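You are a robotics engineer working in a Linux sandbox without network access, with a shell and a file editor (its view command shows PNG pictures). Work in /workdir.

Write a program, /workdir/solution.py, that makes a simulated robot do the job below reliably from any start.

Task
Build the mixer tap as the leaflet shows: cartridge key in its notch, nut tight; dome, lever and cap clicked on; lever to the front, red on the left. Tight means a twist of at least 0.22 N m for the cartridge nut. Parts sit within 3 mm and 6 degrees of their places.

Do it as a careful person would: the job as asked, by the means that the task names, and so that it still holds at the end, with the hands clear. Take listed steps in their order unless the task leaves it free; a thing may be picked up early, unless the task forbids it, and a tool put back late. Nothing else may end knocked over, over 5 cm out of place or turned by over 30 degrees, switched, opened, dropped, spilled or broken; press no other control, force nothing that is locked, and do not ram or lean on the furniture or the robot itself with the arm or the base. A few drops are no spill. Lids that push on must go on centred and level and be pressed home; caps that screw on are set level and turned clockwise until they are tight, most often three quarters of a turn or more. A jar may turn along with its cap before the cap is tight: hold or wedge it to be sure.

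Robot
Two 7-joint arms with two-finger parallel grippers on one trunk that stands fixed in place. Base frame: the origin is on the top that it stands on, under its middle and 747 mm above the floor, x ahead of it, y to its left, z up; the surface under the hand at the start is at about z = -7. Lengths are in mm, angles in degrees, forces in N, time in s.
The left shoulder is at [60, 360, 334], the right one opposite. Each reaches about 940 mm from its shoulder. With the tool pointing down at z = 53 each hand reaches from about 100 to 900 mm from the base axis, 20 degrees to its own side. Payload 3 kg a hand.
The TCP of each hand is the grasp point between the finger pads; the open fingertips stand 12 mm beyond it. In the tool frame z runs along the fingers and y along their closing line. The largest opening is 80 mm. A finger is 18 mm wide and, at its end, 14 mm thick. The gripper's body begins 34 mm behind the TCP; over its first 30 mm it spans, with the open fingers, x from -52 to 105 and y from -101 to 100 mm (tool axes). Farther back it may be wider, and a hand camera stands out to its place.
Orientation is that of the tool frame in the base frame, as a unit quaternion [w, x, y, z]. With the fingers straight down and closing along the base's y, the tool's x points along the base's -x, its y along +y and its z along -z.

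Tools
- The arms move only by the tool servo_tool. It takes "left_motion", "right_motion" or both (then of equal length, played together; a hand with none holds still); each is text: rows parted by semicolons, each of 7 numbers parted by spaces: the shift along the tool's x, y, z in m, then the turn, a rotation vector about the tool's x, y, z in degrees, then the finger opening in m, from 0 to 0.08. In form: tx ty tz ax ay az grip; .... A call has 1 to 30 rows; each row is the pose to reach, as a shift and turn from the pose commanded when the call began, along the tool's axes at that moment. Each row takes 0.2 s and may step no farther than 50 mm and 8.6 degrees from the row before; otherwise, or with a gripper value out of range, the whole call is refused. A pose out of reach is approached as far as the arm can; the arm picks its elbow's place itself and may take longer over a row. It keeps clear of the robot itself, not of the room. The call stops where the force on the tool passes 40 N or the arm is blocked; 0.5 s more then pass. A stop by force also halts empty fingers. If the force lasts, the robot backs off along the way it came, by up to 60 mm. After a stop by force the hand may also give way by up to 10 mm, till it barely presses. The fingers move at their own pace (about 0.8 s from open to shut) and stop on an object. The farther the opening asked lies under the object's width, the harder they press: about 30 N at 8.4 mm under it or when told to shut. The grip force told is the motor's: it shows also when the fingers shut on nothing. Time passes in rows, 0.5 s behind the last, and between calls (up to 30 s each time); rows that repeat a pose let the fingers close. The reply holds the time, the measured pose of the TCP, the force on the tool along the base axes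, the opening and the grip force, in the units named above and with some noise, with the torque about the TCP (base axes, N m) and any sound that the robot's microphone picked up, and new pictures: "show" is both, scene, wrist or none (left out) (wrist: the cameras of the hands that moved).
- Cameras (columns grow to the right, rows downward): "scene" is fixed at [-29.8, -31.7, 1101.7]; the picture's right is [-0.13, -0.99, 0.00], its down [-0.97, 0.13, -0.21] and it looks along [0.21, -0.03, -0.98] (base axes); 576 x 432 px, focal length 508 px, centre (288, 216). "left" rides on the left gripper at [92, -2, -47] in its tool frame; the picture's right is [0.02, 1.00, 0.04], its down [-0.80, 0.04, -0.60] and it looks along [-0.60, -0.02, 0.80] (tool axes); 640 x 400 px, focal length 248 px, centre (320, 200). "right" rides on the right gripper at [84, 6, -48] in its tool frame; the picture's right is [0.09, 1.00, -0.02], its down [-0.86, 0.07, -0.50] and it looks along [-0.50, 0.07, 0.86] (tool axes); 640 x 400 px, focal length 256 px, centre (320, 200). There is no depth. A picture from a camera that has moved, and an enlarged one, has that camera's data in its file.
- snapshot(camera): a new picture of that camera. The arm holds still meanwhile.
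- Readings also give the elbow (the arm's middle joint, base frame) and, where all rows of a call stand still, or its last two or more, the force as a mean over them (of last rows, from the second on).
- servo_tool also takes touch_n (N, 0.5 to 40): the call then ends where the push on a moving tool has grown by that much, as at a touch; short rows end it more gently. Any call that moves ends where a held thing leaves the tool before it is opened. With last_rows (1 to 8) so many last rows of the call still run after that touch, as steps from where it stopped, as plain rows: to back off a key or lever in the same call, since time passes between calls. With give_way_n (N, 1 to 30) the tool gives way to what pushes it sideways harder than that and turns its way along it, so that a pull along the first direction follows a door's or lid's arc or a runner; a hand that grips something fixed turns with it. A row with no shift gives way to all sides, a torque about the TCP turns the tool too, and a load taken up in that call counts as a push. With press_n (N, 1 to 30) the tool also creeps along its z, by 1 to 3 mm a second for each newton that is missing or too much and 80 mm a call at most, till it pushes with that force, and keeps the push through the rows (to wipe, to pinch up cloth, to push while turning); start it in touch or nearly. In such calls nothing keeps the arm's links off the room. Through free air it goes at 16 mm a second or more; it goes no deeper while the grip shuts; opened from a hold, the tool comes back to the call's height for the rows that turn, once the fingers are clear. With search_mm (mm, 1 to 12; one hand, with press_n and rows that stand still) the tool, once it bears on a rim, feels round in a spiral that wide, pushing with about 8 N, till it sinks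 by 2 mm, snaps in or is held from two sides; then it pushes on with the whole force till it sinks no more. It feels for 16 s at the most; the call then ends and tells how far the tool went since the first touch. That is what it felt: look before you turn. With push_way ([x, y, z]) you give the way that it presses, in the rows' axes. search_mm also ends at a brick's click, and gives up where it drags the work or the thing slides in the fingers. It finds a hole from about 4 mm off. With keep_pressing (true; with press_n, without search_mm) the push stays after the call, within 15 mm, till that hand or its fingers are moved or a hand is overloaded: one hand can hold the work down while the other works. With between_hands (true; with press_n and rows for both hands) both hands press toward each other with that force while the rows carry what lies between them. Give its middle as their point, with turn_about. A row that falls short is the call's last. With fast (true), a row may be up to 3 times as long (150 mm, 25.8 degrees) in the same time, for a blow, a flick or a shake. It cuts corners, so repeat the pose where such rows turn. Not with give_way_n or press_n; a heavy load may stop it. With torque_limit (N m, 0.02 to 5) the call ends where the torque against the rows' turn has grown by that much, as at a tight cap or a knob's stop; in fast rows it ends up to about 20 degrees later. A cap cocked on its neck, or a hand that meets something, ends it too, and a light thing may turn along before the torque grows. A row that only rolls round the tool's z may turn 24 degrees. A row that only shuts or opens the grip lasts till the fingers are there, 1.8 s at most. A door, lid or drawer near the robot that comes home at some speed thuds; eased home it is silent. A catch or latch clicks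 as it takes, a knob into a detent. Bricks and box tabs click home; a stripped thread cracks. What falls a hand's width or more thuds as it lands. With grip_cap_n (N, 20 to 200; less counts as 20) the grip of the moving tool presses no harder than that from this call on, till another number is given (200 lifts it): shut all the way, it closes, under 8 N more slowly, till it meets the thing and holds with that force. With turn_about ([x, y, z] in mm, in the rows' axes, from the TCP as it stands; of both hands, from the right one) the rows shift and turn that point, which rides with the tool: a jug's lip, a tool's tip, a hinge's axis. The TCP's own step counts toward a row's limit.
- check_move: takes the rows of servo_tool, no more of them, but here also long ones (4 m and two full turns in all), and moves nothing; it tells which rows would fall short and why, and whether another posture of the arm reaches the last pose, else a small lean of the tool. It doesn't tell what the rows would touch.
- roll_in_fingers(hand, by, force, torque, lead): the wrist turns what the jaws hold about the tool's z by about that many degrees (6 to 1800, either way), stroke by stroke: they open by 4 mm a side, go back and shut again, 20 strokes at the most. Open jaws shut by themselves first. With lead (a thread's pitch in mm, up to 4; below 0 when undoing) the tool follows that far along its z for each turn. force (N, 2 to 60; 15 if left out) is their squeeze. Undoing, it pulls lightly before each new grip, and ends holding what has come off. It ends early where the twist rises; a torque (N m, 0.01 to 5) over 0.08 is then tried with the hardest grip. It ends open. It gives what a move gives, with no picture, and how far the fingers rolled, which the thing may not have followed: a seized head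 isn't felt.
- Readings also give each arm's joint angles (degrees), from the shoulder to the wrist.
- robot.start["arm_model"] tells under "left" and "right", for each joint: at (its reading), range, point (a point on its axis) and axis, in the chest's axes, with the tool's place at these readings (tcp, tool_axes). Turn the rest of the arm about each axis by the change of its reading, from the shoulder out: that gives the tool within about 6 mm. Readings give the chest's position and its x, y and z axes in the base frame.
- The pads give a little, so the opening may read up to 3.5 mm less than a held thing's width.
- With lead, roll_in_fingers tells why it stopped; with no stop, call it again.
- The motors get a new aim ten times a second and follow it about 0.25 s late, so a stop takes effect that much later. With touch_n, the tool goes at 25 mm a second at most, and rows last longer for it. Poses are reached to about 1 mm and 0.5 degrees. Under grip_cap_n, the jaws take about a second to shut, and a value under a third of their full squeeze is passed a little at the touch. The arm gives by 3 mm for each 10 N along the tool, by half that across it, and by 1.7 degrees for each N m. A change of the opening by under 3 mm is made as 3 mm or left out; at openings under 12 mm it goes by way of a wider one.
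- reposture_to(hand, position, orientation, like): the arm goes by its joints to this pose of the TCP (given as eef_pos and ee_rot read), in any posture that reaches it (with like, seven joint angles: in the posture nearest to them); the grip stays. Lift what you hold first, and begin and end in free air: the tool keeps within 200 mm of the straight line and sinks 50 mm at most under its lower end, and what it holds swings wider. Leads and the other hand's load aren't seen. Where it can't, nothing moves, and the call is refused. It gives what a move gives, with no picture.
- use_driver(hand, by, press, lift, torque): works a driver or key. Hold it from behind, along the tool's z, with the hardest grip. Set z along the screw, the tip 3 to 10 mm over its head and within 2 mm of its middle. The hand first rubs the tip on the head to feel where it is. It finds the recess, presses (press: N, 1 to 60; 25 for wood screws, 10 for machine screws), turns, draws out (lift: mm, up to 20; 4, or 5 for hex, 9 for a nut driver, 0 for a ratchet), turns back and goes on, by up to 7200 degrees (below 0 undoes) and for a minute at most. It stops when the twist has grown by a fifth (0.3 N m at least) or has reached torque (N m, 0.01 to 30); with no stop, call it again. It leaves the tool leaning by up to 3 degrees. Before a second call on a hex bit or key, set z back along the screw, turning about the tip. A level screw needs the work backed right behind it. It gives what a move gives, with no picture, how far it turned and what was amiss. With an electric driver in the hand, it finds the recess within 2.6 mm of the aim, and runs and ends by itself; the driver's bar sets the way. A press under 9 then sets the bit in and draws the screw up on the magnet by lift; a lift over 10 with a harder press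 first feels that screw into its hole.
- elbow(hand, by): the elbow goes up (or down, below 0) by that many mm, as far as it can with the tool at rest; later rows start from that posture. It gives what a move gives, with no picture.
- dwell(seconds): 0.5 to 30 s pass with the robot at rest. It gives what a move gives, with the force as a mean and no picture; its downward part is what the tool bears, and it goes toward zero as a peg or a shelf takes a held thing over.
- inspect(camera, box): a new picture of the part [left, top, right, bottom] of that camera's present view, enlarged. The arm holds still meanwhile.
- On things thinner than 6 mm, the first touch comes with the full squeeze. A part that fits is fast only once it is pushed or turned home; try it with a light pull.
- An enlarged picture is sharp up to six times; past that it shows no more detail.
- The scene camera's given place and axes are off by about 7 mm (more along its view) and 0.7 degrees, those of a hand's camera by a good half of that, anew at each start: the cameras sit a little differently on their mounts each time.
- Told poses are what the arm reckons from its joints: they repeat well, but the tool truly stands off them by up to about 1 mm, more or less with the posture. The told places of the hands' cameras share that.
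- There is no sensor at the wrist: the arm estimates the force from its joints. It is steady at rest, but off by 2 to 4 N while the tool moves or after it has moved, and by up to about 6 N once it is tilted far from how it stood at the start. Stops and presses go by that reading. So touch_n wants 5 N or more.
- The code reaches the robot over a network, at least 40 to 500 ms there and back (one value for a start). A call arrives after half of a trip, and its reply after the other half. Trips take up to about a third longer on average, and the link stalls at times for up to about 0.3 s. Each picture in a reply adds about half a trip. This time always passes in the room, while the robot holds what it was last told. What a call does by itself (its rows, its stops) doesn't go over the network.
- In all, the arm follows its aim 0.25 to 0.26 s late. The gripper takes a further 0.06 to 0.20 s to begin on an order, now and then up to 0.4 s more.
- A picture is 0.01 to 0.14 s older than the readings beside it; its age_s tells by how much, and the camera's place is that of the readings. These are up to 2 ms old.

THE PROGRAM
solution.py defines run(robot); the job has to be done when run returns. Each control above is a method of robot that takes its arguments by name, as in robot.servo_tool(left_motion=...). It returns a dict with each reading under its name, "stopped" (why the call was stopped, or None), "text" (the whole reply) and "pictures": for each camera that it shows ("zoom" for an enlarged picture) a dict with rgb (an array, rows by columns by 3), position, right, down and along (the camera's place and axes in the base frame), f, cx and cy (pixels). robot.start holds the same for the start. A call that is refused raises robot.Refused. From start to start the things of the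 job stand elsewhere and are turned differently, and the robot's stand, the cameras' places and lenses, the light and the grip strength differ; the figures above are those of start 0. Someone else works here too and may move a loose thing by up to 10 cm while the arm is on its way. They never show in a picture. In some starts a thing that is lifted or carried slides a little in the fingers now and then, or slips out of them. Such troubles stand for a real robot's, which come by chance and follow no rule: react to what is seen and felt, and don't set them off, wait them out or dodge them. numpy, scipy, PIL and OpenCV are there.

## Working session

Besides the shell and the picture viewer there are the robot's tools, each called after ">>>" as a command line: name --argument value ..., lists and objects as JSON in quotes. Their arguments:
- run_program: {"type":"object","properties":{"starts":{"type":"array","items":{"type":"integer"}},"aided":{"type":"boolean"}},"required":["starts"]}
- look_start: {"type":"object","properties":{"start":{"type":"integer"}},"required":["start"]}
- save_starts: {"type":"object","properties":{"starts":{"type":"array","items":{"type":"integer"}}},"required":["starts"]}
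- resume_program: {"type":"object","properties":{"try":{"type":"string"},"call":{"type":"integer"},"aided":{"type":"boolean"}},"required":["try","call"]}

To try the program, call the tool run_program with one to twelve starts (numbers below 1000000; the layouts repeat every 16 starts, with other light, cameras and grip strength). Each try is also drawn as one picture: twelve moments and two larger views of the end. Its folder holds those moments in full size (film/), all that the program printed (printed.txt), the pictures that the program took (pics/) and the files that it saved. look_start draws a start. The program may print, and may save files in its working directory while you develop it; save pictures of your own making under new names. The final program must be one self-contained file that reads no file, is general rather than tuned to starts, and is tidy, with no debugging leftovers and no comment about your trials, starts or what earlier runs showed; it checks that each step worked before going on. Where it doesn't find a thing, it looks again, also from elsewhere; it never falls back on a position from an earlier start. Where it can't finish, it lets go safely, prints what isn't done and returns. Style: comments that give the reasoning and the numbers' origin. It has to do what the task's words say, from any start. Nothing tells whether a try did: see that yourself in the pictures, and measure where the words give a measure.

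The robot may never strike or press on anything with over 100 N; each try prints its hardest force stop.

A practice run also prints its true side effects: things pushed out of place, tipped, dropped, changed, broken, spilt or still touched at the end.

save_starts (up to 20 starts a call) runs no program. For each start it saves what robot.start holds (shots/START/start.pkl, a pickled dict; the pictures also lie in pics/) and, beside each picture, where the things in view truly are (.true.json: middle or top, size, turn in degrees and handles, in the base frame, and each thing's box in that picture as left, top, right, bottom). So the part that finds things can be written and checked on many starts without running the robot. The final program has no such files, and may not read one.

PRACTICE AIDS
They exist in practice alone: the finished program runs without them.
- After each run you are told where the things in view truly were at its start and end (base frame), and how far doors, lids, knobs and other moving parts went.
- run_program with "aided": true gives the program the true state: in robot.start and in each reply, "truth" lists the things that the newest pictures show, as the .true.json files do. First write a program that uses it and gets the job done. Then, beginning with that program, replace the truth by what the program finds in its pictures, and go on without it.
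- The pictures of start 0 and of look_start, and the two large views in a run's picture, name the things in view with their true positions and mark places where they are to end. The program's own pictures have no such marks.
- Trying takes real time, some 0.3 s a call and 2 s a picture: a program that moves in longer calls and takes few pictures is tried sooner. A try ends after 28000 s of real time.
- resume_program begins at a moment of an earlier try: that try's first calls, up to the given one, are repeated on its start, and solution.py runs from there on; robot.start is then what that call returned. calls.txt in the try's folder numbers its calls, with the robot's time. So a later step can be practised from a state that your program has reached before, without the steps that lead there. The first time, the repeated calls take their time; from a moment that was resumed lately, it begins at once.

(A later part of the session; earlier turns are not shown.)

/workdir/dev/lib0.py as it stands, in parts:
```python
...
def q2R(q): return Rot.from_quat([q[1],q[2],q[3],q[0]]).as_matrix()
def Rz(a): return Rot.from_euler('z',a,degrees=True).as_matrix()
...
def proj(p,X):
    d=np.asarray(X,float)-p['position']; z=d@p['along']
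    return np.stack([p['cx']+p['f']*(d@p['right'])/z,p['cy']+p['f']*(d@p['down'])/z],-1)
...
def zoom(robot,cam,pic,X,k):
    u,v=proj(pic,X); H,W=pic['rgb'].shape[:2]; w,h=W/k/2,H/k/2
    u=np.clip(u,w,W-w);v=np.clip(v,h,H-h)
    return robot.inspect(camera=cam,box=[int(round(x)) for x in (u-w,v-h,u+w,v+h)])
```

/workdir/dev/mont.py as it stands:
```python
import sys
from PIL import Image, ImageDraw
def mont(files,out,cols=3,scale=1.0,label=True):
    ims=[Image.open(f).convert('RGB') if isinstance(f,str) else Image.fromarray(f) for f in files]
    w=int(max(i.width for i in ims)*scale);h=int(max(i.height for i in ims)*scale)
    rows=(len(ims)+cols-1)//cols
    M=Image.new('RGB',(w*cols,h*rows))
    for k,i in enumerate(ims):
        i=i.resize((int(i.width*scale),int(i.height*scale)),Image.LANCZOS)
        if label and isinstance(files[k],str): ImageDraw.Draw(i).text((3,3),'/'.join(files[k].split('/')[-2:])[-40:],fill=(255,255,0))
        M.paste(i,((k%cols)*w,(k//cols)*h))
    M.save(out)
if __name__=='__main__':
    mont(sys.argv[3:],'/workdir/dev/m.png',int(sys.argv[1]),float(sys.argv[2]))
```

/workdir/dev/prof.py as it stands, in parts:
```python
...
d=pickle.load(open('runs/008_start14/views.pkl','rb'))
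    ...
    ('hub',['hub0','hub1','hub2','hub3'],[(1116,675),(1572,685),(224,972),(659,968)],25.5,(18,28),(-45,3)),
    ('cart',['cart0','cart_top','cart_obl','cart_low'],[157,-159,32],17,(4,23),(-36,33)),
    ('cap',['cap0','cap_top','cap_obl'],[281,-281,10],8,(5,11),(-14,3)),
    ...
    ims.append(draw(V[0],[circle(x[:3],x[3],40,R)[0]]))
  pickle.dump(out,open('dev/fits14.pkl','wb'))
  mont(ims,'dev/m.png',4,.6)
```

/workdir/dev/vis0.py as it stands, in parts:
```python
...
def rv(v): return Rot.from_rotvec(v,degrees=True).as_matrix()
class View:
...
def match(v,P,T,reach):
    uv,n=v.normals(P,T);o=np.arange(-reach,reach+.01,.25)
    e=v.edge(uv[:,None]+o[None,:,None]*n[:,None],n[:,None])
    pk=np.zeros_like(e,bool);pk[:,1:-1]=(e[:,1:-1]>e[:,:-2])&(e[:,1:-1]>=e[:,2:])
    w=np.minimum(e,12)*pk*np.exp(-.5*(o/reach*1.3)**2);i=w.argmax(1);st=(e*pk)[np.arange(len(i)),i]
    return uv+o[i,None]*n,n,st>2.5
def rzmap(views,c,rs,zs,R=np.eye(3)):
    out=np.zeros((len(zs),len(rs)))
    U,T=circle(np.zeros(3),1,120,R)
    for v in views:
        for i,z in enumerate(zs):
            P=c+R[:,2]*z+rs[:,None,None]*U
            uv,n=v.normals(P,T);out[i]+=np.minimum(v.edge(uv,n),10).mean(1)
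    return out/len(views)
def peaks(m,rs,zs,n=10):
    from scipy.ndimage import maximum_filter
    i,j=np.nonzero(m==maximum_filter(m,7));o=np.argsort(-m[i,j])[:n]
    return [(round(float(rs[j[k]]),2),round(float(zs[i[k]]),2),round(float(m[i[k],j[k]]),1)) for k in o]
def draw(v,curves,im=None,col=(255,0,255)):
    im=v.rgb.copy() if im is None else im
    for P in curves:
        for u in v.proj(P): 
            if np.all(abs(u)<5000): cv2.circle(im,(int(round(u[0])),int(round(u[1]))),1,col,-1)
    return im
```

View /workdir/dev/m.png

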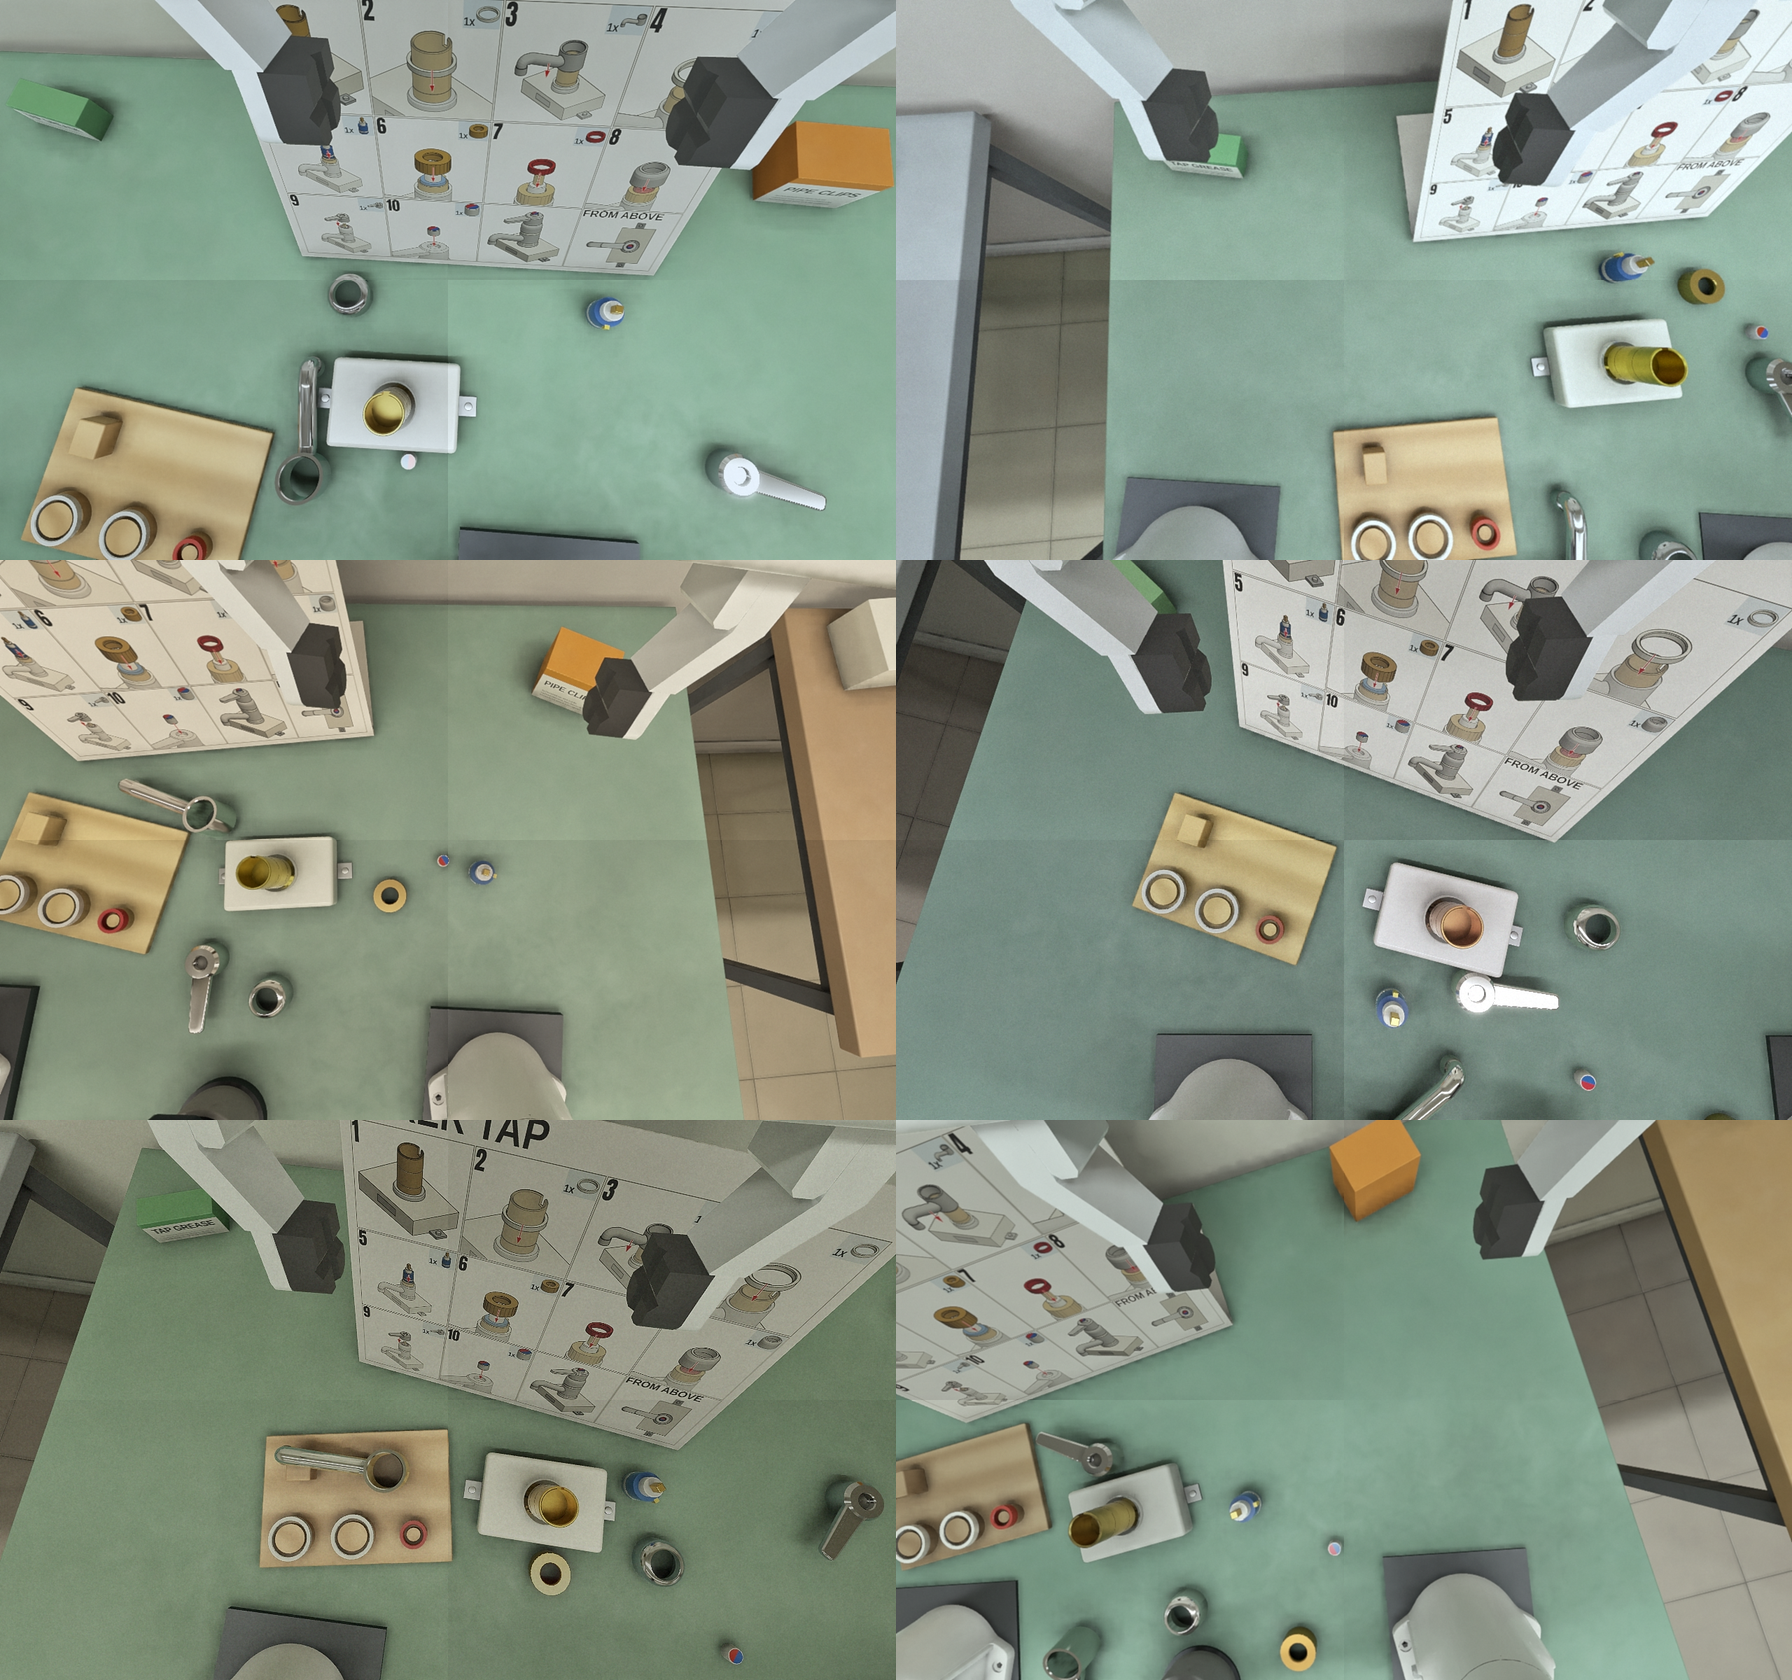

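```bash
cd /workdir
cat > dev/geo2.py <<'EOF'
import sys,pickle; sys.path.insert(0,'dev')
from prof import *
from lib0 import Rz,q2R
F=pickle.load(open('dev/fits14.pkl','rb'))
V=lambda k:View(d[k][0],fix)
def seg(a,b,n=25):
    a,b=np.array(a,float),np.array(b,float);t=np.linspace(0,1,n)[:,None];return a+(b-a)*t,np.tile((b-a)/np.linalg.norm(b-a),(n,1))
def cat(L): return np.vstack([l[0] for l in L]),np.vstack([l[1] for l in L])
def gfit(Vs,C,x,reaches=(10,6,4,3)):
    for reach in reaches:
        M=[match(v,*C(x,v),reach) for v in Vs]
        s=least_squares(lambda y:np.concatenate([((v.proj(C(y,v)[0])-u)*n).sum(1)[ok] for v,(u,n,ok) in zip(Vs,M)]),x,loss='soft_l1');x=s.x
    print(x.round(2),np.median(abs(s.fun)));return x
def lever(x,v):
    P,T=cat([seg([28,s*x[1],x[3]],[82,s*x[2],x[4]]) for s in(-1,1)]+[seg([x[5],-4,x[4]],[x[5],4,x[4]],6)]);R=Rz(x[0]);return F['lever'][:3]+P@R.T,T@R.T
Vs=[V(f'lever{i}') for i in range(4)];x=gfit(Vs,lever,np.array([62,11.8,8,-2,3,88.]));ims=[draw(Vs[2],[lever(x,0)[0]])]
def tube(x,v):
    R=rv([*F['hub'][4:],0])@Rz(x[0]);a=F['hub'][:3]+R@[38,0,x[1]];b=F['hub'][:3]+R@[92,0,x[2]]
    n=np.cross(b-a,a-v.p);n/=np.linalg.norm(n);return cat([seg(a+s*n*x[3],b+s*n*x[3]) for s in(-1,1)])
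Vs=[V(f'spout{i}') for i in range(4)];x=gfit(Vs,tube,np.array([-71,-13,9,9.5]),(14,10,6,4,3));ims+=[draw(Vs[i],[tube(x,Vs[i])[0]]) for i in(0,1)]
def side(v,c,R,xr,zr,res=.15):
    X,Z=np.meshgrid(np.arange(*xr,res),np.arange(zr[1],zr[0],-res));P=c+np.stack([X,0*X,Z],-1)@R.T
    im=cv2.remap(v.rgb,v.proj(P).astype(np.float32),None,cv2.INTER_LINEAR)
    st=10 if res<.4 else 50
    for g in np.arange(np.ceil(xr[0]/st)*st,xr[1],st): im[::6,int((g-xr[0])/res)]=255;cv2.putText(im,str(int(g)),(int((g-xr[0])/res),10),0,.33,(255,255,0))
    for g in np.arange(np.ceil(zr[0]/st+.01)*st,zr[1],st): im[int((zr[1]-g)/res),::6]=255;cv2.putText(im,str(int(g)),(0,int((zr[1]-g)/res)),0,.33,(255,255,0))
    return im
ims.append(side(V('spout0'),F['hub'][:3],rv([*F['hub'][4:],0])@Rz(x[0]),(-20,140),(-55,45),.25))
Vs=[V(k) for k in['cart0','cart_obl','cart_low']];rs=np.arange(17,17.8,.1);zs=np.arange(-38,-3,.15);print(peaks(rzmap(Vs,F['cart'][:3],rs,zs),rs,zs,6))
ims.append(side(V('post2'),np.zeros(3),np.eye(3),(-140,180),(0,200),.5))
h=pickle.load(open('runs/006_start14/views.pkl','rb'));z,r=h['h0']
ims.append(side(View(z,fix),np.array(r['left_eef_pos']),q2R(r['left_ee_rot'])@np.diag([1,1,-1]),(-140,180),(-20,180),.5))
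mont(ims,'dev/m.png',3)
EOF
python3 dev/geo2.py
```

```text
[61.57 11.34  8.51 -3.1   3.47 87.88] 0.6394504550308637
[-71.14 -16.91   5.79   8.78] 0.4870345891618487
[(17.5, -26.75, 7.0), (17.5, -21.35, 6.7), (17.1, -33.35, 4.9), (17.8, -3.2, 4.6), (17.5, -4.55, 4.5), (17.0, -3.05, 4.5)]Traceback (most recent call last):
  File "/workdir/dev/geo2.py", line 31, in <module>
    h=pickle.load(open('runs/006_start14/views.pkl','rb'));z,r=h['h0']
                  ~~~~^^^^^^^^^^^^^^^^^^^^^^^^^^^^^^^^^^^
FileNotFoundError: [Errno 2] No such file or directory: 'runs/006_start14/views.pkl'
```

View /workdir/dev/m.png

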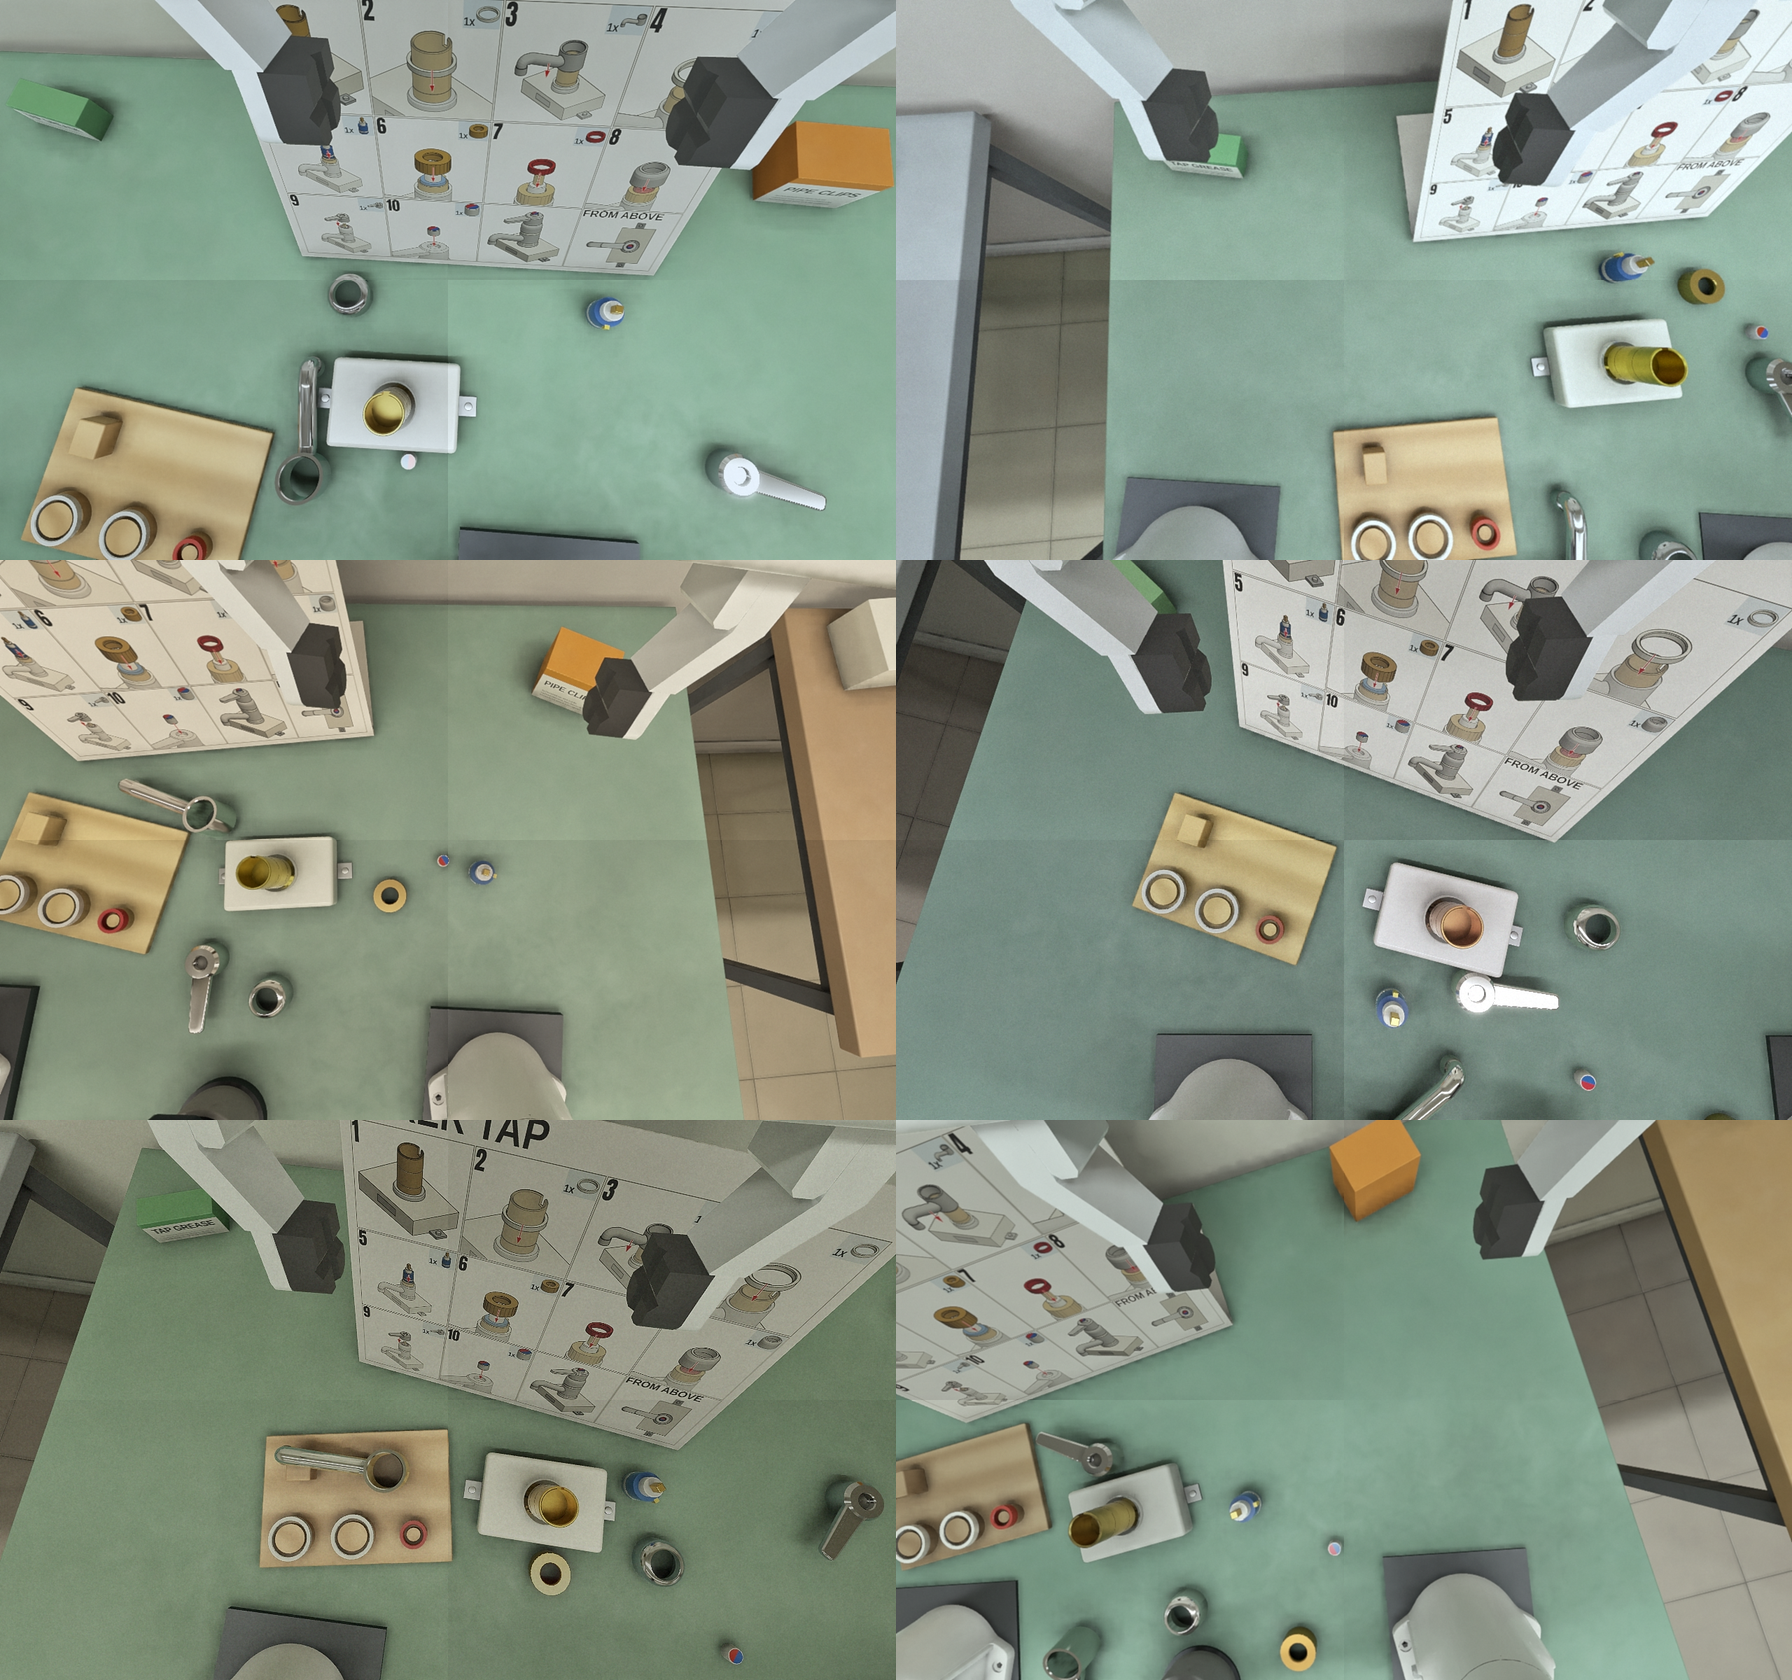

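```bash
cd /workdir && ls runs/006_start14/pics | grep zoom | head -2 && python3 - <<'EOF'
s=open('dev/geo2.py').read()
i=s.index("h=pickle.load");j=s.index("mont(ims")
s=s[:i]+'''import json,glob
from PIL import Image
f=sorted(glob.glob('runs/006_start14/pics/*zoom.json'))[0];z=json.load(open(f));z['rgb']=np.array(Image.open(f[:-4]+'png').convert('RGB'))
ims.append(side(View(z,fix),np.array([360,150,220.]),np.diag([-1,1,1]),(-140,180),(-20,180),.5))
'''+s[j:]
open('dev/geo2.py','w').write(s)
EOF
python3 dev/geo2.py
```

```text
007_zoom.json
007_zoom.png
[61.57 11.34  8.51 -3.1   3.47 87.88] 0.6394504550308637
[-71.14 -16.91   5.79   8.78] 0.4870345891618487
[(17.5, -26.75, 7.0), (17.5, -21.35, 6.7), (17.1, -33.35, 4.9), (17.8, -3.2, 4.6), (17.5, -4.55, 4.5), (17.0, -3.05, 4.5)]
```

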